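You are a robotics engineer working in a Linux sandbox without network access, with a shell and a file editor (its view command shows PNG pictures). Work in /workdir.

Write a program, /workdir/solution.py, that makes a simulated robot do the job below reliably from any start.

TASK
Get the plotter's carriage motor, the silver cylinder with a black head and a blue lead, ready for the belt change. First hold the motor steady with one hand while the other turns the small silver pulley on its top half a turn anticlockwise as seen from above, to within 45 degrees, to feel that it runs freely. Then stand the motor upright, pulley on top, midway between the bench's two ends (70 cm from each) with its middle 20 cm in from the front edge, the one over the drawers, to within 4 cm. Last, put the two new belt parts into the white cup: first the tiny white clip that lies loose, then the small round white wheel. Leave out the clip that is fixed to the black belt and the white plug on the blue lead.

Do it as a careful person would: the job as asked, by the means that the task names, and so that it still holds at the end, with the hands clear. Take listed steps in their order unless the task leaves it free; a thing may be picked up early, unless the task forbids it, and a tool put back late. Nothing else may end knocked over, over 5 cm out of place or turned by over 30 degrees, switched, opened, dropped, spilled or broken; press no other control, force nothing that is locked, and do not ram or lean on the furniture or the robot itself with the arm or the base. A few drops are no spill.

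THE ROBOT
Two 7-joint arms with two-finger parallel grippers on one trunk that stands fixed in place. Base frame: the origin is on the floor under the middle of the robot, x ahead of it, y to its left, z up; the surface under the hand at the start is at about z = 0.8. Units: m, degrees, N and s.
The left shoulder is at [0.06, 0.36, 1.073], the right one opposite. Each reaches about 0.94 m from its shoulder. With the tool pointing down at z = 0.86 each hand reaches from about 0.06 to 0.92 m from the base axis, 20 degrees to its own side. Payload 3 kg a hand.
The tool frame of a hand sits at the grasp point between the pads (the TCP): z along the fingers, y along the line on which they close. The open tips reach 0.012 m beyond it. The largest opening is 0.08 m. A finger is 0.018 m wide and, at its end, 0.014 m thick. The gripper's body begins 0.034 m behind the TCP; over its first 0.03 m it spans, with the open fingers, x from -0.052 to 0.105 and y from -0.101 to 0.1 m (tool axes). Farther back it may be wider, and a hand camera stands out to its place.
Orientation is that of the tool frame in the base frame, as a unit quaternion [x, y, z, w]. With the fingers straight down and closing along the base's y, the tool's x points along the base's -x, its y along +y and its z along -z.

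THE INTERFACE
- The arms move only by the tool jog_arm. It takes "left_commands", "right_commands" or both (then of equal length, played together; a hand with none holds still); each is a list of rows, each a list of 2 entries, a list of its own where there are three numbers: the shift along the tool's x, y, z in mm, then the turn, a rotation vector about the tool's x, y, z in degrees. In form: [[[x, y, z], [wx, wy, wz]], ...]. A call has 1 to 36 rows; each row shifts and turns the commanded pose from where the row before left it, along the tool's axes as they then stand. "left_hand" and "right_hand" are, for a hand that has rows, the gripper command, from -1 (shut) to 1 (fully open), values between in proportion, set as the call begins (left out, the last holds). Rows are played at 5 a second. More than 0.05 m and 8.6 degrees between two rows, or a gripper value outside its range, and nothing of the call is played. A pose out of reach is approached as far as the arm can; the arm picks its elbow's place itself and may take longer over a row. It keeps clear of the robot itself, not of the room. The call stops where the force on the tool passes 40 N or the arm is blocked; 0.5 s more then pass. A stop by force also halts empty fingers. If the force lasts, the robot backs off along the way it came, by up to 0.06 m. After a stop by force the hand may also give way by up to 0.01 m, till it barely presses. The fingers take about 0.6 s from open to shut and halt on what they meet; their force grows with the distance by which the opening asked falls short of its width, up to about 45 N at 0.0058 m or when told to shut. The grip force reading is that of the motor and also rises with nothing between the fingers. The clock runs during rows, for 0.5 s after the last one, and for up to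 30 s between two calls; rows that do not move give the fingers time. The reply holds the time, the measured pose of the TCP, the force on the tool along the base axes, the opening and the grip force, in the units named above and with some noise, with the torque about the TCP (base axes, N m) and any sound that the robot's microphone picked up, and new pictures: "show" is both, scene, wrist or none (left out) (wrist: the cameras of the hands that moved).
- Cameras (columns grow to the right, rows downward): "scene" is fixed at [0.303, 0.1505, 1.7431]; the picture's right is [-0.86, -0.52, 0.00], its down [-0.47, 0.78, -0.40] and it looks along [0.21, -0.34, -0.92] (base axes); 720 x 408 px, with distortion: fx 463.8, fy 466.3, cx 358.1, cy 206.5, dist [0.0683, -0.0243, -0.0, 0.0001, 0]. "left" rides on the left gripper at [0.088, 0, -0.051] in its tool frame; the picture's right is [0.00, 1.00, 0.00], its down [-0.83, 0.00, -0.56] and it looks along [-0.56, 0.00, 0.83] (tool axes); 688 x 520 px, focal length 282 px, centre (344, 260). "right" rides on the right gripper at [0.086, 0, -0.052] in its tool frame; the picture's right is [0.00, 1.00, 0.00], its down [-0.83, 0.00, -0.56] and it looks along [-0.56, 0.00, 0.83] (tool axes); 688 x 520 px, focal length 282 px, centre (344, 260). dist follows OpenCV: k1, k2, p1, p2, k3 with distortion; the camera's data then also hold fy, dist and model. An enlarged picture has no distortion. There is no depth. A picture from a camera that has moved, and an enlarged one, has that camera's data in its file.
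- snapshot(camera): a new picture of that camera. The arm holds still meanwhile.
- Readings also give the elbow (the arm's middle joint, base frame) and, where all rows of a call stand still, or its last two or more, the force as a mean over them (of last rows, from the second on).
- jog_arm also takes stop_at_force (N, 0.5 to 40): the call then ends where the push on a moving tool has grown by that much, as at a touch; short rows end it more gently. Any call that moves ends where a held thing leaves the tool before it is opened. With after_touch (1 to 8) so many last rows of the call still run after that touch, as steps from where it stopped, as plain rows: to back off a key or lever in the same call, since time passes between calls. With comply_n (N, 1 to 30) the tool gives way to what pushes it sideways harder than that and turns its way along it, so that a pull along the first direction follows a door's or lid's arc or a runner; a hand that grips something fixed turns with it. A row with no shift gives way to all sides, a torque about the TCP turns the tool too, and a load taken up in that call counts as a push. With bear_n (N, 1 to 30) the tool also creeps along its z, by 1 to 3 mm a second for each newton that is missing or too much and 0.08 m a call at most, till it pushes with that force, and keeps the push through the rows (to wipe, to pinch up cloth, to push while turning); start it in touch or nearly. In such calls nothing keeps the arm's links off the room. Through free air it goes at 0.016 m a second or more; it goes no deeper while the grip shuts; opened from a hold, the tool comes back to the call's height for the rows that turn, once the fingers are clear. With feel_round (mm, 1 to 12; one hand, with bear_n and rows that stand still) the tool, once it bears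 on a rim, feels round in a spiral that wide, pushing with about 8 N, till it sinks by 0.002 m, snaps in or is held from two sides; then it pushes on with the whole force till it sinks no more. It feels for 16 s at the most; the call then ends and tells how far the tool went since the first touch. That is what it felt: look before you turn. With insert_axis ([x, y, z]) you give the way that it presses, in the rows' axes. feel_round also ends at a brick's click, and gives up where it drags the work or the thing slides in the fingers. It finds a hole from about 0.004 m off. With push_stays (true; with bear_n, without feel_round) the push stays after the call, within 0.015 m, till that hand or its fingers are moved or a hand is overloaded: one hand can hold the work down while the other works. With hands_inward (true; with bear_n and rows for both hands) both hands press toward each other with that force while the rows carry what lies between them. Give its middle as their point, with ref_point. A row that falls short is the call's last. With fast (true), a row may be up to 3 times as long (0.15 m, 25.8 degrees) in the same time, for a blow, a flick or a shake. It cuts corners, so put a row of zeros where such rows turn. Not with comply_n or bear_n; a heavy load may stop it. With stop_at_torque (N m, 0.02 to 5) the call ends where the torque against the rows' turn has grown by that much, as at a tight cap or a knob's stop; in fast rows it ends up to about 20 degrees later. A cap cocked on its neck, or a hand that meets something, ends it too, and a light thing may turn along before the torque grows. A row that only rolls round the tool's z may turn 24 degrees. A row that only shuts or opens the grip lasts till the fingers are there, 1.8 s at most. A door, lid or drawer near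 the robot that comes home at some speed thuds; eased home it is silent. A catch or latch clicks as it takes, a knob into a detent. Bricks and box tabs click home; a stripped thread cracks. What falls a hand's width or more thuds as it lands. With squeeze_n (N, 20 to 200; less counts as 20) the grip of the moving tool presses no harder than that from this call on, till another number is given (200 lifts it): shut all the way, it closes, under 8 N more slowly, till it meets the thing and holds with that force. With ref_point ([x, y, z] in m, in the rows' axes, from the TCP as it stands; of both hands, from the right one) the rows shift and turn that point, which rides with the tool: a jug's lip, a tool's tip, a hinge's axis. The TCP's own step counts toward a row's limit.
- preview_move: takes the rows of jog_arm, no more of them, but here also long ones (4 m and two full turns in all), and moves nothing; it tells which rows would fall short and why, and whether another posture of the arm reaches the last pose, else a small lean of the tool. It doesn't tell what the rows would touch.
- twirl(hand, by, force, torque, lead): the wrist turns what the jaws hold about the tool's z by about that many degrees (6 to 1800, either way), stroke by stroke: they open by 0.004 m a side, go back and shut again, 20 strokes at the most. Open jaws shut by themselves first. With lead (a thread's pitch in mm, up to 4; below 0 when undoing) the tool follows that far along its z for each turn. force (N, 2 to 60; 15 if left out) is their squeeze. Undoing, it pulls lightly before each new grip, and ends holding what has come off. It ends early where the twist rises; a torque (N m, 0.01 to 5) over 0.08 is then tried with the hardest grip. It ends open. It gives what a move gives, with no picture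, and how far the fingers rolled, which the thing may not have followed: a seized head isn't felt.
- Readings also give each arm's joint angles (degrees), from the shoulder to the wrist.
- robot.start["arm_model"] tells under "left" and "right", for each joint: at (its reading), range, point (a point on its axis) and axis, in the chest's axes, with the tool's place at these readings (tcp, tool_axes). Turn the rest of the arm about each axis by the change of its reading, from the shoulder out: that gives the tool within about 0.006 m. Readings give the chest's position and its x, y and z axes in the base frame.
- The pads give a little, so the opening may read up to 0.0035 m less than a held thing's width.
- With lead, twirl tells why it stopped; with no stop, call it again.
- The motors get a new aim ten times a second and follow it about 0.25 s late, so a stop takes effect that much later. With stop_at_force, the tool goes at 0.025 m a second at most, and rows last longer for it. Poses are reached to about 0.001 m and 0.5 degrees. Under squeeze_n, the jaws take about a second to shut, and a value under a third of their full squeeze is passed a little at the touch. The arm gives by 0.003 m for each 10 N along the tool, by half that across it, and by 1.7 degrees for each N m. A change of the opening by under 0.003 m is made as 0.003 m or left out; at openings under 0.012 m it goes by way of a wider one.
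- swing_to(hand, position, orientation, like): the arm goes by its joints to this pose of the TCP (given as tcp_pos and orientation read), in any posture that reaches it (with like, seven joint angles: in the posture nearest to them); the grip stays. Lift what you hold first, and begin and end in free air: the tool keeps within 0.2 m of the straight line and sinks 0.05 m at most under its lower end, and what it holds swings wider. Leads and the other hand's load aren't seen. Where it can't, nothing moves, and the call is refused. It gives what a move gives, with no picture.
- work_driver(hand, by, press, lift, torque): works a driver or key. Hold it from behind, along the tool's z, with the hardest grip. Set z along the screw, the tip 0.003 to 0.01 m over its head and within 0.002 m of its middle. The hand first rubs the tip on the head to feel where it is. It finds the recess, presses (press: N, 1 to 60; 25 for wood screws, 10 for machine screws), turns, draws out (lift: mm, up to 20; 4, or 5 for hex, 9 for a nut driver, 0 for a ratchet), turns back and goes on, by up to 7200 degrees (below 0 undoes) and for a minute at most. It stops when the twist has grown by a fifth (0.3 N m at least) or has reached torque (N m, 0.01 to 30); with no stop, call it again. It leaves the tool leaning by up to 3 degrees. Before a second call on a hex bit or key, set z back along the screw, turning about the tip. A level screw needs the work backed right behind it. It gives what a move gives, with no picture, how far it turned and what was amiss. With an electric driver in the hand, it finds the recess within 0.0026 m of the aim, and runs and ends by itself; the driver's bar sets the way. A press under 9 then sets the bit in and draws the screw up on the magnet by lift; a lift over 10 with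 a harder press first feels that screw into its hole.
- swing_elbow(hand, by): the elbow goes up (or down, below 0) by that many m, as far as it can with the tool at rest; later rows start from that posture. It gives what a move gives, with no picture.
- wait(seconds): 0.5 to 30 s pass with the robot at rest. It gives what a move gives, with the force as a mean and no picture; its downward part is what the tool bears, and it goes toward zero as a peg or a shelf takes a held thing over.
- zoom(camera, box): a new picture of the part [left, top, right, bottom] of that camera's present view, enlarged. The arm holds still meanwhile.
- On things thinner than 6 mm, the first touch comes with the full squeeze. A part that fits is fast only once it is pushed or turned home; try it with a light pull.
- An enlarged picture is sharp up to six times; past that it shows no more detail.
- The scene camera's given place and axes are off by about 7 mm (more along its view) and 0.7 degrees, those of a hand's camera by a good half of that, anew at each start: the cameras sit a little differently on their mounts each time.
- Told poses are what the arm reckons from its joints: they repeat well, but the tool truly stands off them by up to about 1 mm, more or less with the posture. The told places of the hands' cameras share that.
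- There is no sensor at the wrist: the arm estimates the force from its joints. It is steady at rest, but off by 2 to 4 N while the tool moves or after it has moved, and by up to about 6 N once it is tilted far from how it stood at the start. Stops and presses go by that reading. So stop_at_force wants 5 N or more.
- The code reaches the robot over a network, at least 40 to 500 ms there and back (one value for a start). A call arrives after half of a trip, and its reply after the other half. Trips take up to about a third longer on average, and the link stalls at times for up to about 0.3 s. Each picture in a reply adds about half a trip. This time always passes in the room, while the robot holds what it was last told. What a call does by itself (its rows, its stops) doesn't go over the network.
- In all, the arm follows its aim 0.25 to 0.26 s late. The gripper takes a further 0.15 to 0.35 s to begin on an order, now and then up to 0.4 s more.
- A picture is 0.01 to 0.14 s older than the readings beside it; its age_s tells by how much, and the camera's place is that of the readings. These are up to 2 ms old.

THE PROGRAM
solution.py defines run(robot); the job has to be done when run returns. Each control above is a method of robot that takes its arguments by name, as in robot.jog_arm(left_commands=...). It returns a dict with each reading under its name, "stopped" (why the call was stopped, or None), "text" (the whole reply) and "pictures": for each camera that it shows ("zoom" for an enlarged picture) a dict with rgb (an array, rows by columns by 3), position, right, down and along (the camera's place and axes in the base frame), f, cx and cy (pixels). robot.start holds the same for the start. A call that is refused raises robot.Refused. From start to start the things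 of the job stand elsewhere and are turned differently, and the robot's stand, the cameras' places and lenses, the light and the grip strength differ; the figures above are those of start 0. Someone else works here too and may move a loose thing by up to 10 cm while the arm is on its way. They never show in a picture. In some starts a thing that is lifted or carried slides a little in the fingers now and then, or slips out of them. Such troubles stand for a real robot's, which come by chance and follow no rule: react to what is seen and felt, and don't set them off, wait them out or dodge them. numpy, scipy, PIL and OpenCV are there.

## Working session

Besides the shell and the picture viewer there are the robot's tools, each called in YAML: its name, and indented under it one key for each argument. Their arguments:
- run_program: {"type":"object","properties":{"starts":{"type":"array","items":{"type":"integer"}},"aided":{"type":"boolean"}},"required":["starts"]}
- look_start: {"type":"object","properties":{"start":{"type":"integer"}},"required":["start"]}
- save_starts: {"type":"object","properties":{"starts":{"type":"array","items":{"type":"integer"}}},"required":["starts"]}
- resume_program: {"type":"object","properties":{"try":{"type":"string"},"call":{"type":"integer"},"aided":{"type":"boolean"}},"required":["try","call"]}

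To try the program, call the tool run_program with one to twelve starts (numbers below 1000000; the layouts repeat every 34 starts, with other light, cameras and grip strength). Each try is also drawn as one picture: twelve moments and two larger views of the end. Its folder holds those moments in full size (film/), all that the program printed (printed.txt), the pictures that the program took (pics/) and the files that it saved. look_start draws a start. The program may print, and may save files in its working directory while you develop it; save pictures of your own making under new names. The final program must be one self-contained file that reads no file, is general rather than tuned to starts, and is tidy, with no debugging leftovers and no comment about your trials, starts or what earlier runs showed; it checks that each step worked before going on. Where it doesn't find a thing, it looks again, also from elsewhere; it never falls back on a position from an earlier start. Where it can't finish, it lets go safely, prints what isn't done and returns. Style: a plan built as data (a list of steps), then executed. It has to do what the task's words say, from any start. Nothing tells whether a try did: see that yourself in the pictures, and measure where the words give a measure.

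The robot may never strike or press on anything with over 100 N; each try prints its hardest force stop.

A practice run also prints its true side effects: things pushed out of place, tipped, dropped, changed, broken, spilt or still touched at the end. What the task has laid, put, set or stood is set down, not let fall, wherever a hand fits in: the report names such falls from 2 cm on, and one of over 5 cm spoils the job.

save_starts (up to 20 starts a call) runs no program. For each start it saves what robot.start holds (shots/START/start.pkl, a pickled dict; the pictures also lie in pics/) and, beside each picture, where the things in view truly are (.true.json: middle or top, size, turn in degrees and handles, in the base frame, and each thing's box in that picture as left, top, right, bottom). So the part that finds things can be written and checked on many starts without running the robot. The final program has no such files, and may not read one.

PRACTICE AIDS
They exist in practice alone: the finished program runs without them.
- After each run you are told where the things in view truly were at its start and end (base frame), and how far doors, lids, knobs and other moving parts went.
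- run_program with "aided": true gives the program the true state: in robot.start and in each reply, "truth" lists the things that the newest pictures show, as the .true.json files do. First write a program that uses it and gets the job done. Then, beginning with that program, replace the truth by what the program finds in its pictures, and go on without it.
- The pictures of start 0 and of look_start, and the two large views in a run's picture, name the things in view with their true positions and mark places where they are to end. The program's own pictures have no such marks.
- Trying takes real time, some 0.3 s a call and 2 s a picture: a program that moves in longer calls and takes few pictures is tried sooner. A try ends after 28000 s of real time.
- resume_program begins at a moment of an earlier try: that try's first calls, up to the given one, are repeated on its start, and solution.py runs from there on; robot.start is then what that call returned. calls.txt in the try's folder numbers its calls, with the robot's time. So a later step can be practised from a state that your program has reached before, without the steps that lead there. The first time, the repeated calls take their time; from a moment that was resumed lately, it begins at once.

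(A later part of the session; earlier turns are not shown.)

```bash
cd /workdir/src; cat a_shapes.py b_vision.py
```

```text
"""Get the plotter's carriage motor ready for the belt change.

The left hand holds the motor while the right one turns its pulley, the motor
is stood at its place, and the clip and the wheel go into the cup. Everything
is found with the hand cameras. Lengths are in m and angles in degrees, except
in the shape tables, which are in mm.
"""
import itertools
from collections import namedtuple
from dataclasses import dataclass, replace

import cv2
import numpy as np
from scipy.ndimage import gaussian_filter1d, map_coordinates, maximum_filter1d, median_filter
from scipy.spatial.transform import Rotation

BENCH_Z = 0.80
BENCH_LENGTH = 1.40
GOAL_INSET = 0.20
UP = np.array([0.0, 0.0, 1.0])
TOOL_DOWN = np.diag([-1.0, 1.0, -1.0])


class Failed(Exception):
    """A step did not work out."""


# ---------------------------------------------------------------- geometry

Pose = namedtuple("Pose", "p R")


def spin(axis, angle):
    return Rotation.from_rotvec(np.multiply(axis, angle), degrees=True).as_matrix()


def heading(angle):
    return np.array([np.cos(np.radians(angle)), np.sin(np.radians(angle)), 0.0])


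def bearing(vector):
    return np.degrees(np.arctan2(vector[1], vector[0]))


def wrap(angle, period=360):
    return (angle + period / 2) % period - period / 2


def distance(a, b):
    return np.linalg.norm(np.subtract(a, b), axis=-1)


def at_height(xy, height):
    return np.array([xy[0], xy[1], BENCH_Z + height])


def ramp(value, zero, one):
    return np.clip((value - zero) / (one - zero), 0, 1)


class Grid:
    """Square cells on a level plane; columns run along x and rows along y."""

    def __init__(self, low, high, cell):
        self.low, self.cell = np.asarray(low, float), cell
        columns, rows = np.ceil((high - self.low) / cell).astype(int) + 1
        self.xy = self.low + cell * np.dstack(np.meshgrid(np.arange(columns), np.arange(rows)))

    @classmethod
    def around(cls, xy, reach, cell):
        return cls(np.subtract(xy, reach), np.add(xy, reach), cell)

    def points(self, height):
        return np.dstack([self.xy, np.full(self.xy.shape[:2], BENCH_Z + height)])

    def place(self, index):
        return self.low + self.cell * np.asarray(index)


# ------------------------------------------------------------------ shapes

def circle(radius, x=0, y=0):
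    return [(x + radius * heading(a)[0], y + radius * heading(a)[1]) for a in range(0, 360, 15)]


def oblong(length, breadth):
    return [(x * length / 2, y * breadth / 2) for x, y in ((-1, -1), (1, -1), (1, 1), (-1, 1))]


def solid(outline, bottom, top, top_outline=None):
    """A convex upright solid, as its lower and its upper ring of corners."""
    rings = ((outline, bottom), (top_outline or outline, top))
    return np.array([[(x, y, z) for x, y in ring] for ring, z in rings]) / 1000


# solids show in the picture as `look`; `extra` ones only take up room. `level` is the height of
# the main outline, and `size` that outline's length and breadth.
Shape = namedtuple("Shape", "look level solids extra size", defaults=((), None))

MOTOR = Shape("dark", 0.104, solids=[
    solid(circle(27.3), 79, 106),
    solid([(-15, 22), (-14, 30), (-3, 33), (9, 30), (11, 24), (0, 0)], 91, 106),
    solid([(18, 20), (48, 17), (55, 11), (54, -9), (46, -16), (26, -23), (16, -21)], 94, 106),
    solid([(0, -25), (2, -40), (10, -48), (12, -48), (12, -24)], 94, 106),
    solid([(23, -26), (45, -24), (57, -56), (37, -56)], 100, 108),
], extra=[
    solid(circle(24.5), 0, 79),
    solid(circle(9), 106, 132),
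    solid([(10, -24), (10, -48), (38, -56), (58, -56), (58, 9), (50, 9)], 94, 117),
    solid(circle(5, 46, 0), 68, 94),
])
BARREL_WIDTH = 0.048
MOTOR_MIDDLE = np.array([0.0075, -0.005, 0.0])
PULLEY_TOP = 0.132
PULLEY_WIDTH = 0.018

CUP = Shape("white", 0.055, [solid(circle(33), 0, 55, circle(41.5))])
CUP_INSIDE = Shape("white", 0.055, [solid(circle(31), 3, 55, circle(39.5))])
CUP_FLOOR = 0.003

# The ways in which each part can rest on the bench, the usual one first.
PARTS = {
    "clip": [
        Shape("white", 0.009, [solid(oblong(16, 9), 0, 9), solid(oblong(14, 4), 9, 21)], size=(0.016, 0.009)),
        Shape("white", 0.007, [solid(oblong(21, 16), 0, 8)], size=(0.021, 0.016)),
        Shape("white", 0.015, [solid(oblong(21, 8), 0, 16)], size=(0.021, 0.009)),
    ],
    "wheel": [
        Shape("white", 0.014, [solid(circle(12), 0, 14)], size=(0.024, 0.024)),
        Shape("white", 0.012, [solid(oblong(24, 14), 0, 24)], size=(0.024, 0.014)),
    ],
}
PLUG_SIZE = (0.0185, 0.0123)
SMALL_THING = Shape("white", 0.02, [solid(circle(13), 0, 21), solid(circle(6), 0, 21)])


@dataclass
class Thing:
    """A shape that stands somewhere on the bench."""
    shape: Shape
    xy: np.ndarray
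    yaw: float = 0.0
    score: float = 0.0

    def placed(self, solids):
        return [s @ spin(UP, self.yaw).T + at_height(self.xy, 0) for s in solids]

    @property
    def height(self):
        return max(s[..., 2].max() for s in self.shape.solids)

    def skin(self, spacing=0.006):
        """Points all over the thing's sides."""
        points = []
        for low, high in self.placed([*self.shape.solids, *self.shape.extra]):
            levels = np.linspace(low, high, int((high[0, 2] - low[0, 2]) / spacing) + 2)
            for ring in levels:
                for a, b in zip(ring, np.roll(ring, 1, 0)):
                    points.append(np.linspace(a, b, int(distance(a, b) / (2 * spacing)) + 1, endpoint=False))
        return np.vstack(points)


def hand_boxes(opening):
    """The hand as boxes in the tool frame: rows of (low corner, high corner), fingers first."""
    finger = [((-9, 0, -3), (9, 14.5, 12)), ((-9.5, 0, -9), (9.5, 18, -3)),
              ((-10, 0, -15), (10, 21.5, -9)), ((-10.5, 0, -34), (10.5, 26, -15))]
    body = [((-22, -102, -66), (22, 102, -32)), ((-33, -102, -110), (33, 102, -66)),
            ((-52, -18, -83), (-22, 18, -45)), ((22, -16, -110), (112, 16, -48)), ((-50, -90, -220), (50, 90, -110))]
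    one = np.array(finger) / 1000 + [0, opening / 2, 0]
    other = np.sort(one * [1, -1, 1], axis=1)
    return np.concatenate([one, other, np.array(body) / 1000])


def clearance(pose, boxes, points, enough=0.03):
    """The least distance from boxes that ride on the tool to the points, below zero inside."""
    local = (points - pose.p) @ pose.R
    local = local[((local > boxes[:, 0].min(0) - enough) & (local < boxes[:, 1].max(0) + enough)).all(1)]
    gaps = np.maximum(boxes[:, None, 0] - local, local - boxes[:, None, 1])
    return (np.linalg.norm(np.maximum(gaps, 0), axis=2) + np.minimum(gaps.max(2), 0)).min(initial=enough)


def rise_needed(pose, boxes, points, margin):
    """How far boxes that ride on the tool must rise to be above all the points; below zero if they are."""
    local, up = (points - pose.p) @ pose.R, UP @ pose.R + 1e-9
    faces = np.array([local - boxes[:, None, 0] + margin, local - boxes[:, None, 1] - margin]) / up
    enter, leave = faces.min(0).max(2), faces.max(0).min(2)
    return leave[enter < leave].max(initial=-1)


def corners(box):
    return np.array(list(itertools.product(*box.T)))


# ------------------------------------------------------------------ vision

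class View:
    """A picture from a hand's camera, with what each pixel looks like."""

    def __init__(self, picture, tool, opening):
        self.tool, self.opening = tool, opening
        self.told_eye = self.eye = np.array(picture["position"])
        self.axes = np.array([picture["right"], picture["down"], picture["along"]]).T
        self.f, self.centre = picture["f"], np.array([picture["cx"], picture["cy"]]) - 0.5
        blur = 0.7 if self.f < 400 else 1.5
        red, green, blue = cv2.split(np.log(cv2.GaussianBlur(picture["rgb"].astype(np.float32), (0, 0), blur) + 12))
        self.colour = np.dstack([(red + green + blue) / 3, green - blue, red - green])
        self.looks = {"light": self.colour[..., 0].copy()}
        self.free = None

    def pixel(self, points):
        local = (points - self.eye) @ self.axes
        return self.centre + self.f * local[..., :2] / np.maximum(local[..., 2:], 1e-4)

    def cast(self, pixels, height):
        rays = np.insert((pixels - self.centre) / self.f, 2, 1, axis=-1) @ self.axes.T
        return onto_plane(self.eye, rays, height)

    def mount(self, offset):
        """Correct the camera's place, and mark the pixels that the hand does not hide."""
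        self.eye = self.told_eye + self.tool.R @ offset
        hidden = np.zeros(self.colour.shape[:2], np.uint8)
        for box in (*hand_boxes(self.opening)[:8], np.array([(-0.02, -0.1, -0.05), (0.022, 0.1, -0.03)])):
            grown = corners(box + [[-0.0015], [0.0015]]) @ self.tool.R.T + self.tool.p
            cv2.fillConvexPoly(hidden, cv2.convexHull(self.pixel(grown).astype(np.int32)), 1)
        self.free = hidden == 0

    def wood_samples(self):
        """The colours of the pixels that show the middle of the workspace."""
        rows, columns = np.nonzero(self.free[::8, ::8])
        xy = self.cast(np.c_[columns, rows] * 8.0, 0)
        return self.colour[rows * 8, columns * 8][(np.abs(xy - [0.62, 0]) < [0.2, 0.55]).all(1)]

    def classify(self, wood):
        """Compare each pixel with the bench round it; `wood` is the bench's usual colour."""
        small = cv2.resize(self.colour, None, fx=1 / 8, fy=1 / 8, interpolation=cv2.INTER_AREA)
        alike = (np.abs(small - wood)[..., 1:] < 0.07).all(2)
        usual = np.median(small[alike], axis=0) if alike.sum() > 50 else wood
        bench = usual
        for _ in range(3):
            weight = (np.abs(small - bench) < [0.5, 0.06, 0.07]).all(2, keepdims=True).astype(np.float32)
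            bench = (cv2.GaussianBlur(small * weight, (0, 0), 5) + 1e-3 * usual) \
                / (cv2.GaussianBlur(weight, (0, 0), 5)[..., None] + 1e-3)
        light, yellow, red = cv2.split(self.colour - cv2.resize(bench.astype(np.float32), self.free.shape[::-1]))
        pale = -(yellow + red) + 0.25 * np.maximum(light - 0.15, 0)
        grey = ramp(pale, 0.07, 0.19) * ramp(np.abs(yellow - 1.3 * red), 0.40, 0.28) * ramp(pale, 0.85, 0.70)
        other = np.maximum(ramp(np.abs(pale), 0.08, 0.20), ramp(np.abs(yellow - red), 0.10, 0.22))
        black = ramp(light, -1.1, -1.5)
        thing = np.maximum(other, black)
        self.looks.update({
            "thing": thing,
            "near thing": cv2.dilate(thing, disc_kernel(2)),
            "white": grey * ramp(light, -0.75, -0.45),
            "dark": np.maximum(grey * (0.6 + 0.4 * ramp(light, 0, -0.35)), black),
            "blue": ramp(pale, 0.5, 0.8) * ramp(light, 0.1, -0.1),
        })

    def sample(self, look, points):
        """How much each point of an array of them has that look; NaN where it is not in view."""
        pixels = np.clip(self.pixel(points), -10, 5000).astype(np.float32)
        image = np.where(self.free, self.looks[look], np.nan).astype(np.float32)
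        return cv2.remap(image, pixels, None, cv2.INTER_LINEAR, borderValue=np.nan)

    def find(self, thing, reach, turns=(0,)):
        """The best fit of the thing within reach of where it is thought to be."""
        for _ in range(2):
            span = max(np.abs(s[..., :2]).max() for s in thing.shape.solids)
            grid = Grid.around(thing.xy, reach + 2 * span + 0.04, 0.001 if span > 0.02 else 0.0005)
            image = self.sample(thing.shape.look, grid.points(thing.shape.level))
            thing = best_fit(score_map(image, grid, thing, turns, self.eye), grid, thing, reach)
            reach, turns = 0.006, (0,) if len(turns) == 1 else np.arange(-6, 7, 1.5)
        return thing


def onto_plane(eye, rays, height):
    fall = np.minimum(rays[..., 2:], -1e-3)
    return eye[:2] + rays[..., :2] * (BENCH_Z + height - eye[2]) / fall


def disc_kernel(radius):
    size = 2 * int(round(radius)) + 1
    return cv2.getStructuringElement(cv2.MORPH_ELLIPSE, (size, size))


def silhouette(thing, solids, eye, half, cell):
    """The solids as seen from the eye (or from straight above), on the plane of the main outline."""
    image = np.zeros((2 * half + 1,) * 2, np.uint8)
    for points in thing.placed(solids):
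        points = points.reshape(-1, 3)
        flat = points[:, :2] if eye is None else onto_plane(eye, points - eye, thing.shape.level)
        cells = np.clip((flat - thing.xy) / cell + half, -2000, 2000)
        cv2.fillConvexPoly(image, cv2.convexHull((cells * 16).astype(np.int32)), 1, shift=4)
    return image


def score_map(image, grid, thing, turns, eye=None):
    """For each cell: how much more the look shows inside the outline than round it, and at which yaw."""
    image = np.nan_to_num(image - 0.5).astype(np.float32)
    span = max(np.abs(s[..., :2]).max() for s in thing.shape.solids)
    half = int((1.5 * span + 0.03) / grid.cell)
    band = disc_kernel(max(2, min(0.008, span / 3) / grid.cell))
    scores = []
    for turn in turns:
        turned = replace(thing, yaw=thing.yaw + turn)
        body = silhouette(turned, thing.shape.solids, eye, half, grid.cell)
        extra = silhouette(turned, thing.shape.extra, eye, half, grid.cell)
        ring = cv2.dilate(body, band) & ~body & ~extra
        scores.append(cv2.filter2D(image, -1, body / body.sum() - ring / ring.sum(), borderType=cv2.BORDER_CONSTANT))
    return np.max(scores, axis=0), thing.yaw + np.take(turns, np.argmax(scores, axis=0))


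def best_fit(maps, grid, thing, reach):
    scores, yaws = maps
    scores = np.where(distance(grid.xy, thing.xy) <= reach, scores, -1)
    best = np.unravel_index(scores.argmax(), scores.shape)
    return replace(thing, xy=grid.xy[best], yaw=yaws[best], score=float(scores[best]))


def camera_offset(views):
    """How far the camera is off its told place, from where the edges of the open pads show."""
    view = views[0]
    light = np.mean([v.looks["light"] for v in views], axis=0)
    edge, outward = [], []
    for side, part in itertools.product((-1, 1), np.linspace(0.15, 0.85, 5)):
        across = side * (view.opening / 2 + 0.007 * part)
        edge += [(0.0088, across, 0.0117), (-0.0088, across, -0.0028),
                 (0.0088, side * (view.opening / 2 + 0.0081), -0.0028 + 0.0145 * part)]
        outward += [(0, 0, 0.0005), (-0.0005, 0, 0), (0, side * 0.0005, 0)]
    edge, outward = np.array(edge), np.array(outward)

    def light_at(points):
        local = (points @ view.tool.R.T + view.tool.p - view.told_eye) @ view.axes
        pixels = view.centre + view.f * local[..., :2] / local[..., 2:]
        return map_coordinates(light, [pixels[..., 1], pixels[..., 0]], order=1, mode="nearest")

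    offset = np.zeros(3)
    for reach, step in ((0.016, 0.0008), (0.001, 0.0002)):
        steps = np.arange(-reach, reach + step / 2, step)
        offsets = offset + np.array(list(itertools.product(steps, repeat=3)))
        shifted = edge - offsets[:, None]
        contrast = np.tanh(light_at(shifted + outward) - light_at(shifted - outward)).mean(1)
        offset = offsets[contrast.argmax()]
    return offset, contrast.max()


def samples(views, look, points):
    return np.array([view.sample(look, points) for view in views])


Bench = namedtuple("Bench", "front inward")


def find_bench(views):
    """The middle of the bench's front edge and the direction in from it, or None."""
    grid = Grid((0.1, -1.0), np.array([1.0, 1.0]), 0.002)
    thing = np.fmax.reduce(samples(views, "thing", grid.points(0)))

    def edge_strength(points, outward):
        cells = [(points + side * 0.006 * outward - grid.low) / grid.cell for side in (1, -1)]
        outside, inside = (map_coordinates(thing, [c[..., 1], c[..., 0]], order=0, cval=np.nan) for c in cells)
        return gaussian_filter1d(np.nan_to_num(outside - inside).mean(1), 2)

    fronts = []
    depths = np.arange(0.15, 0.6, 0.002)
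    for angle in np.arange(-12, 12.1, 0.25):
        inward, left = heading(angle)[:2], heading(angle + 90)[:2]
        strength = edge_strength(depths[:, None, None] * inward + np.linspace(-0.5, 0.5, 60)[:, None] * left, -inward)
        fronts.append((strength.max(), angle, depths[strength.argmax()]))
    front_strength, angle, depth = max(fronts)
    inward, left = heading(angle)[:2], heading(angle + 90)[:2]
    shifts = np.arange(-0.25, 0.25, 0.002)
    line = (depth + np.linspace(0.02, 0.3, 40))[:, None] * inward
    ends = sum(edge_strength(line + (shifts + side * BENCH_LENGTH / 2)[:, None, None] * left, side * left)
               for side in (-1, 1))
    if front_strength < 0.35 or ends.max() < 0.5:
        return None
    return Bench(depth * inward + shifts[ends.argmax()] * left, inward)


def bench_grid(bench, cell, margin=0.01):
    """A grid over the bench, and which of its cells lie on the bench top."""
    grid = Grid(bench.front - [0.1, 0.8], bench.front + [0.7, 0.8], cell)
    return grid, on_bench(bench, grid.xy, margin)


def on_bench(bench, xy, margin):
    depth = (xy - bench.front) @ bench.inward
    along = (xy - bench.front) @ [-bench.inward[1], bench.inward[0]]
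    return (depth > margin) & (depth < 0.62 - margin) & (np.abs(along) < BENCH_LENGTH / 2 - margin)


def likely_places(views, bench, shape, turns=(0,), count=4):
    """Where a tall thing may stand, the likeliest place first."""
    grid, top = bench_grid(bench, 0.003, margin=0.05)
    seen = samples(views, shape.look, grid.points(shape.level))
    image = np.nansum(seen, axis=0) / (np.isfinite(seen).sum(0) + 1)
    scores, yaws = score_map(image, grid, Thing(shape, bench.front), turns)
    scores[~top] = -1
    found = []
    for _ in range(count):
        found.append(best_fit((scores, yaws), grid, Thing(shape, bench.front), 2))
        scores[distance(grid.xy, found[-1].xy) < 0.06] = -1
    return found


# A small white thing. `dark` and `blue` are the areas (mm2) of those looks close round it, and
# `crowded` is the part of that ring which is not bare bench.
Blob = namedtuple("Blob", "xy yaw size dark blue crowded sightings", defaults=(1,))


def white_blobs(view, grid):
    points = grid.points(0.011)
    white, dark, blue, thing = (view.sample(look, points) for look in ("white", "dark", "blue", "thing"))
    mask = cv2.morphologyEx((white > 0.5).astype(np.uint8), cv2.MORPH_CLOSE, disc_kernel(0.001 / grid.cell))
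    mask = cv2.morphologyEx(mask, cv2.MORPH_OPEN, disc_kernel(0.0012 / grid.cell))
    blobs = []
    for outline in cv2.findContours(mask, cv2.RETR_EXTERNAL, cv2.CHAIN_APPROX_SIMPLE)[0]:
        middle, sides, angle = cv2.minAreaRect(outline)
        size = (np.sort(sides)[::-1] + 0.5) * grid.cell
        if not (0.009 < size[0] < 0.045 and size[1] > 0.004):
            continue
        body = cv2.drawContours(np.zeros_like(mask), [outline], 0, 1, -1)
        ring = cv2.dilate(body, disc_kernel(0.008 / grid.cell)) > cv2.dilate(body, disc_kernel(0.003 / grid.cell))
        if np.isfinite(thing[ring]).mean() > 0.9 and np.nanmean(thing[ring]) < 0.5:
            area = (grid.cell * 1000) ** 2
            blobs.append(Blob(grid.place(middle), angle + (90 if sides[1] > sides[0] else 0), size,
                              np.nansum(dark[ring]) * area, np.nansum(blue[ring]) * area, np.nanmean(thing[ring])))
    return blobs


def small_things(views, bench):
    """The small white things on the bench, each as the steepest view shows it."""
    grid = bench_grid(bench, 0.001)[0]
    seen = [(distance(blob.xy, view.eye[:2]) / (view.eye[2] - BENCH_Z), blob)
            for view in views for blob in white_blobs(view, grid) if on_bench(bench, blob.xy, 0.005)]
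    blobs = []
    for _, blob in sorted(seen, key=lambda pair: pair[0]):
        if all(distance(blob.xy, other.xy) > 0.017 for other in blobs):
            blobs.append(blob._replace(sightings=sum(distance(blob.xy, other.xy) <= 0.017 for _, other in seen)))
    return blobs


def misfit(blob, name):
    """How far the blob's size is from that of the named part, and the part's likeliest way of resting."""
    return min((distance(shape.size, blob.size), shape.level, shape) for shape in PARTS[name])[::2]


def unlikeness(blob, name):
    return 100 * misfit(blob, name)[0] + 4 * blob.crowded + 0.3 * (blob.blue > 2) + 1 / blob.sightings


def as_part(blob, name, motor):
    """The blob as the named part, or None. The plug and the belt's own clip are told by their tethers."""
    error, shape = misfit(blob, name)
    on_lead = blob.blue > 2 and distance(PLUG_SIZE, blob.size) < error + 0.002
    on_belt = name == "clip" and blob.blue <= 2 and blob.dark > 5 and distance(blob.xy, motor.xy) > 0.09
    if error > 0.0035 or on_lead or on_belt:
        return None
    return Thing(shape, blob.xy, blob.yaw, 1 - 100 * error - blob.crowded)


def surroundings(view, part, tall_things):
    """Points on the low things that lie round a part."""
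    grid = Grid.around(part.xy, 0.06, 0.002)
    points = grid.points(0.004)
    taken = (view.sample("thing", points) > 0.8).astype(np.uint8)
    for thing, spare in ((part, 0.003), *((thing, 0.006) for thing in tall_things)):
        for body in thing.placed([*thing.shape.solids, *thing.shape.extra]):
            cells = (onto_plane(view.eye, body.reshape(-1, 3) - view.eye, 0.004) - grid.low) / grid.cell
            outline = cv2.convexHull(np.round(cells).astype(np.int32))
            cv2.fillConvexPoly(taken, outline, 0)
            cv2.polylines(taken, [outline], True, 0, int(2 * spare / grid.cell))
    return points[taken > 0]


def pulley_mark(view, motor):
    """The direction of the black mark on the pulley's top, counted from the motor's own, or None."""
    rays = np.array([heading(angle) for angle in range(360)])
    points = at_height(motor.xy, PULLEY_TOP) + np.linspace(0.005, 0.007, 9)[:, None, None] * rays
    light = gaussian_filter1d(view.sample("light", points).mean(0), 2, mode="wrap")
    dip = median_filter(light, 41, mode="wrap") - light
    others = dip[np.abs(wrap(np.arange(360) - dip.argmax())) > 25]
    return dip.argmax() - motor.yaw if dip.max() > max(0.08, 2 * others.max()) else None


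def clutter(views, bench):
    """Points that fill the room in which no view sees through to the bare bench."""
    grid, filled = bench_grid(bench, 0.007)
    points = []
    for height in (0.003, *np.arange(0.01, 0.2, 0.01)):
        layer = grid.points(height)
        filled &= np.fmin.reduce(samples(views, "near thing", layer)) > 0.4
        points.append(layer[filled])
    return np.vstack(points)
```

```bash
cd /workdir/src; cat c_arm.py d_plan.py
```

```text
# ------------------------------------------------------------------ motion

SAFE_HEIGHT = 0.20
CAMERA = np.array([0.087, 0.0, -0.051])
STILL = [[0, 0, 0], [0, 0, 0]]


def tool_axes(facing, pitch):
    """Fingers down and level, seen from the camera along `facing`; a positive pitch lowers the camera."""
    return spin(UP, facing) @ spin((0, 1, 0), -pitch) @ TOOL_DOWN


def attitude(pose):
    facing = bearing(pose.R[:, 1]) - 90
    return facing, np.degrees(np.arctan2(pose.R[:, 2] @ heading(facing), -pose.R[2, 2]))


def moved(pose, shift):
    return Pose(pose.p + shift, pose.R)


def backed(pose, length):
    return moved(pose, -length * pose.R[:, 2])


def raised(pose, height=SAFE_HEIGHT):
    return moved(pose, UP * max(0.0, BENCH_Z + height - pose.p[2]))


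def camera_pose(xy, height, facing, pitch):
    axes = tool_axes(facing, pitch)
    return Pose(at_height(xy, height) - axes @ CAMERA, axes)


def turn_between(a, b):
    return Rotation.from_matrix(a.R.T @ b.R).as_rotvec(degrees=True)


class Arm:
    """One arm with its gripper and its camera."""

    def __init__(self, robot, side):
        self.robot, self.side, self.reading = robot, side, robot.start
        self.sign = 1 if side == "left" else -1
        self.shoulder = np.array(robot.start["chest position"]) + [0.06, 0.36 * self.sign, 0]
        self.rest = Pose(np.array([0.35, 0.55 * self.sign, 1.15]), TOOL_DOWN)
        self.rest_joints = list(robot.start[side + "_joint angles"])
        self.offset = self.wood = None
        self.swung = False
        self.gap = 0.08

    @property
    def pose(self):
        return Pose(np.array(self.reading[self.side + "_tcp_pos"]),
                    Rotation.from_quat(self.reading[self.side + "_orientation"]).as_matrix())

    @property
    def opening(self):
        return self.reading[self.side + "_width"]

    def twist(self, pose):
        """How far the wrist is turned from the middle of its range."""
        return wrap(attitude(pose)[0] - bearing(pose.p - self.shoulder))

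    def strain(self, pose):
        """Zero for an easy pose, one at the limit of the arm's reach or of the wrist's turn."""
        wrist = pose.p - 0.21 * pose.R[:, 2] - self.shoulder
        along = wrist @ pose.R[:, 2]
        stretch = np.hypot(along, distance(wrist, along * pose.R[:, 2]) - 0.088)
        return max(0, (stretch - 0.55) / 0.155, (0.30 - stretch) / 0.08, (abs(self.twist(pose)) - 100) / 55)

    def between(self, a, b, parts):
        """The poses at those parts of the way from a to b; the wrist never turns through its stop."""
        (facing_a, pitch_a), (facing_b, pitch_b) = attitude(a), attitude(b)
        turn = wrap(facing_b - facing_a)
        if abs(turn) > 50:
            turn += 360 * round((self.twist(b) - self.twist(a) - turn) / 360)
        return [Pose(a.p + part * (b.p - a.p), tool_axes(facing_a + part * turn, pitch_a + part * (pitch_b - pitch_a)))
                for part in parts]

    def rows(self, poses, step, turn):
        rows, last = [], self.pose
        for goal in poses:
            sweep = 8 * np.linalg.norm(turn_between(*self.between(last, goal, (0, 1 / 8))))
            count = int(max(distance(goal.p, last.p) / step, sweep / turn)) + 1
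            for pose in self.between(last, goal, np.arange(1, count + 1) / count):
                rows.append([(1000 * (pose.p - last.p) @ last.R).tolist(), turn_between(last, pose).tolist()])
                last = pose
        return rows

    def reaches(self, poses):
        try:
            reply = self.robot.preview_move(**{self.side + "_commands": self.rows(poses, 0.2, 45)})
        except self.robot.Refused:
            return False
        return "every row is in reach" in reply["text"]

    def jog(self, rows, **options):
        for first in range(0, len(rows), 36):
            self.reading = self.robot.jog_arm(**{self.side + "_commands": rows[first:first + 36]}, **options)
            if self.reading["stopped"]:
                break
        return self.reading["stopped"]

    def move(self, poses, step=0.04, **options):
        """Go through the poses, `step` at most to a row."""
        stopped = self.jog(self.rows(poses, step, 7), **options)
        if stopped:
            raise Failed(stopped)
        if distance(self.pose.p, poses[-1].p) > 0.008 or np.linalg.norm(turn_between(self.pose, poses[-1])) > 3:
            raise Failed(f"the {self.side} hand fell short of its aim")

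    def creep(self, pose, step=0.005):
        """Go slowly, ready to stop at a touch; tells whether there was one."""
        return bool(self.jog(self.rows([pose], step, 3), stop_at_force=7))

    def swing(self, pose, like):
        self.reading = self.robot.swing_to(hand=self.side, position=pose.p.tolist(), like=like,
                                           orientation=Rotation.from_matrix(pose.R).as_quat().tolist())
        self.swung = True
        if self.reading["stopped"]:
            raise Failed(self.reading["stopped"])

    def open(self, opening):
        self.gap = opening
        for _ in range(2):
            self.jog([STILL] * 4, **{self.side + "_hand": float(np.clip(opening / 0.04 - 1, -1, 1))})
            if self.opening > opening - 0.003:
                return
        raise Failed(f"the {self.side} hand did not open")

    def shut(self, squeeze):
        self.jog([STILL] * 8, squeeze_n=squeeze, **{self.side + "_hand": -1})
        return self.opening

    def withdraw(self):
        """Back out the way the fingers point, and rise to the safe height."""
        if self.pose.p[2] < BENCH_Z + SAFE_HEIGHT - 0.01:
            back = backed(self.pose, 0.07)
            self.move([back, raised(back)], step=0.02)

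    def park(self):
        self.withdraw()
        if self.swung or (distance(self.pose.p, self.rest.p) > 0.02 and not self.reaches([self.rest])):
            self.swing(self.rest, self.rest_joints)
            self.swung = False
        elif distance(self.pose.p, self.rest.p) > 0.02:
            self.move([self.rest])

    def ready(self):
        """Get to a safe height in the usual posture."""
        self.park() if self.swung else self.withdraw()

    def picture(self, box=None):
        if box is None:
            picture = self.robot.snapshot(camera=self.side)["pictures"][self.side]
        else:
            picture = self.robot.zoom(camera=self.side, box=box)["pictures"]["zoom"]
        return View(picture, self.pose, self.opening)

    def calibrate(self, views):
        """Learn the camera's true place and the bench's colour from pictures with open fingers."""
        self.offset, contrast = camera_offset(views)
        if contrast < 0.4:
            self.offset = np.zeros(3)
        for view in views:
            view.mount(self.offset)
        self.wood = np.median(np.vstack([view.wood_samples() for view in views]), axis=0)

    def interpret(self, view):
        view.mount(self.offset)
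        view.classify(self.wood)
        return view

    def look(self):
        return self.interpret(self.picture())

    def magnify(self, view, point, reach):
        """An enlarged view of what lies within reach of the point."""
        half = view.f * reach / distance(point, view.eye) * np.array([4 / 3, 1])
        size = np.array(view.free.shape[::-1])
        middle = np.clip(view.pixel(point), half, size - half)
        return self.interpret(self.picture(np.r_[middle - half, middle + half].astype(int).tolist()))

    def first_in_reach(self, options, route, tries=12):
        """Of (cost, choice) pairs, the cheapest choice whose route the arm can follow, or None."""
        for _, choice in sorted(options, key=lambda option: option[0])[:tries]:
            if self.reaches(route(choice)):
                return choice
        return None

    def look_down_on(self, xy, height, facing=None):
        """A view from straight above the place, or None where the arm cannot get there."""
        self.ready()
        facing = attitude(self.pose)[0] if facing is None else facing
        options = []
        for turn, pitch in itertools.product(range(-180, 180, 20), (-20, -10)):
            pose = camera_pose(xy, height, facing + turn, pitch)
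            if self.strain(pose) < 1:
                options.append((self.strain(pose) ** 2 + abs(turn) / 300 + (pitch + 20) / 100, pose))
        pose = self.first_in_reach(options, lambda choice: [choice])
        if pose is None:
            return None
        self.move([pose])
        return self.look()


# ---------------------------------------------------------------- planning

Grasp = namedtuple("Grasp", "pose width opening")
Hold = namedtuple("Hold", "facing pitch height")

HOLD_JOINTS = [5, 20, 30, 125, 130, 42, 20]
HOLD_FACING = 116
RELEASE = 0.004


@dataclass
class Load:
    """A thing in a hand, with the pose in which it was taken off the bench."""
    name: str
    width: float
    radius: float
    origin: Pose

    @property
    def hang(self):
        return self.origin.p[2] - BENCH_Z

    def rise_needed(self, pose, points, margin):
        """How far the hand must rise for itself and the load to be above the points."""
        near = nearby(points, pose.p[:2], 0.25)
        body = np.array([[(-self.radius, -self.radius, -self.hang), (self.radius, self.radius, 0)]])
        return max(rise_needed(pose, hand_boxes(self.width), near, margin),
                   rise_needed(Pose(pose.p, pose.R @ self.origin.R.T), body, near, margin))

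    def backed_clear(self, pose, points):
        """The pose, backed out along the fingers until the load can go sideways."""
        for length in np.arange(0.025, 0.2, 0.005):
            if self.rise_needed(backed(pose, length), points, 0.01) <= 0:
                break
        return backed(pose, length)


def nearby(points, xy, reach):
    return points[distance(points[:, :2], xy) < reach]


def approach_room(pose, opening, points, backs=(0, 0.015, 0.03, 0.05, 0.08, 0.12)):
    """The hand's least clearance on its way in to the pose."""
    boxes = hand_boxes(opening)
    return min(clearance(backed(pose, back), boxes, points) for back in backs)


def hold_pose(xy, hold):
    """The pose that takes the motor's barrel from the side, with the camera on top."""
    return Pose(at_height(xy, hold.height) + 0.003 * heading(hold.facing), tool_axes(hold.facing, hold.pitch))


def hold_options(motor, points):
    """The ways to hold the motor that keep clear of its head and of the points, the best first."""
    head = motor.skin(0.003)
    head = head[head[:, 2] > BENCH_Z + 0.066]
    head = head[(distance(head[:, :2], motor.xy) > 0.026) | (head[:, 2] > BENCH_Z + 0.08)]
    options = []
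    for hold in itertools.starmap(Hold, itertools.product(range(60, 230, 7), (-75, -70), (0.060, 0.055, 0.050))):
        pose = hold_pose(motor.xy, hold)
        from_head = approach_room(pose, 0.08, head, (0, 0.02, 0.05))
        from_rest = approach_room(pose, 0.08, points, (0, 0.03, 0.07))
        cost = abs(hold.facing - HOLD_FACING) / 40 + (hold.pitch + 75) / 25 + (0.060 - hold.height) * 20
        options.append((cost + 400 * max(0, 0.005 - from_head) + 150 * max(0, 0.006 - from_rest), hold))
    return [hold for _, hold in sorted(options)]


def turn_pose(xy, facing):
    """The pose that takes the pulley, leaning away from the hand that holds the motor."""
    axes = tool_axes(facing, -40)
    return Pose(at_height(xy, PULLEY_TOP - 0.003) - 0.003 * axes[:, 2], axes)


def grasp_options(arm, part, points):
    """(cost, grasp) pairs for taking a part from above."""
    length, breadth = part.shape.size
    turns = range(0, 360, 15) if length == breadth else [a + b for a in range(0, 360, 90) for b in (0, -15, 15)]
    tips = np.clip(part.height - 0.008, 0.002, 0.006)
    options = []
    for turn, pitch in itertools.product(turns, (0, -12, -24, -35, 12)):
        width = breadth if abs(wrap(turn, 180)) < 45 else length
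        askew = 0 if length == breadth else abs(wrap(turn, 90))
        axes = tool_axes(part.yaw + turn, pitch)
        tip = at_height(part.xy, tips + 0.009 * abs(axes[2, 0]))
        pose = Pose(tip - 0.012 * axes[:, 2] + 0.003 * np.r_[axes[:2, 2], 0], axes)
        strain = max(arm.strain(pose), arm.strain(raised(backed(pose, 0.07))))
        if strain > 1:
            continue
        for spare in (0.018, 0.011):
            opening = width + spare + askew / 5000
            room = approach_room(pose, opening, points)
            cost = strain ** 2 + abs(pitch) / 40 + askew / 30 + (0.018 - spare) * 50 + (width - breadth) * 40
            options.append((cost + 80 * max(0, 0.015 - room) + 500 * max(0, 0.004 - room), Grasp(pose, width, opening)))
    return options


def drop_pose(cup, load, facing):
    """The lowest pose at which the opened fingers still fit into the cup; the clip goes to one side."""
    wall = Thing(CUP_INSIDE, cup.xy).skin(0.002)
    aside = 0.006 if load.name == "clip" else 0.0
    axes, boxes = tool_axes(facing, 0), hand_boxes(load.width + RELEASE)
    for height in np.arange(load.hang + CUP_FLOOR + 0.002, CUP.level, 0.001):
        pose = Pose(at_height(cup.xy, height) - aside * heading(facing), axes)
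        if clearance(pose, boxes, wall) > 0.001:
            break
    return pose


def low_way(arm, stops, load, points, lowest, margin):
    """Poses through the stops, as low as the hand and its load clear the points."""
    way = []
    for a, b in zip(stops, stops[1:]):
        count = int(max(distance(a.p[:2], b.p[:2]) / 0.02, abs(arm.twist(b) - arm.twist(a)) / 7)) + 1
        way += arm.between(a, b, np.arange(count) / count)
    way = [Pose(at_height(pose.p, load.hang + lowest), pose.R) for pose in (*way, stops[-1])]
    rises = np.array([max(0, load.rise_needed(pose, points, margin)) for pose in way])
    rises = maximum_filter1d(rises, 3)
    rises = np.max(rises - 0.02 * np.abs(np.subtract.outer(range(len(way)), range(len(way)))), axis=1)
    return [moved(pose, rise * UP) for pose, rise in zip(way, rises)]


def carry_options(arm, bench, start, end, load, points):
    """(cost, way) pairs for carrying a part low and away from the bench's edges."""
    across = heading(bearing(end.p - start.p) + 90)
    middle = arm.between(start, end, (0.25, 0.75))
    options = []
    for detour in (0, -0.06, 0.06, -0.11, 0.11, -0.16, 0.16):
        way = low_way(arm, [start, *(moved(pose, detour * across) for pose in middle), end], load, points, 0.025, 0.01)
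        places = np.array([pose.p for pose in way])
        if max(map(arm.strain, way)) < 1.05 and (detour == 0 or on_bench(bench, places[:, :2], 0.06).all()):
            near_edge = ~on_bench(bench, places[:, :2], 0.09)
            cost = np.sum(places[:, 2] - BENCH_Z + 0.02 * near_edge) + 5 * places[:, 2].max() + abs(detour)
            options.append((cost, way + [end]))
    return options
```

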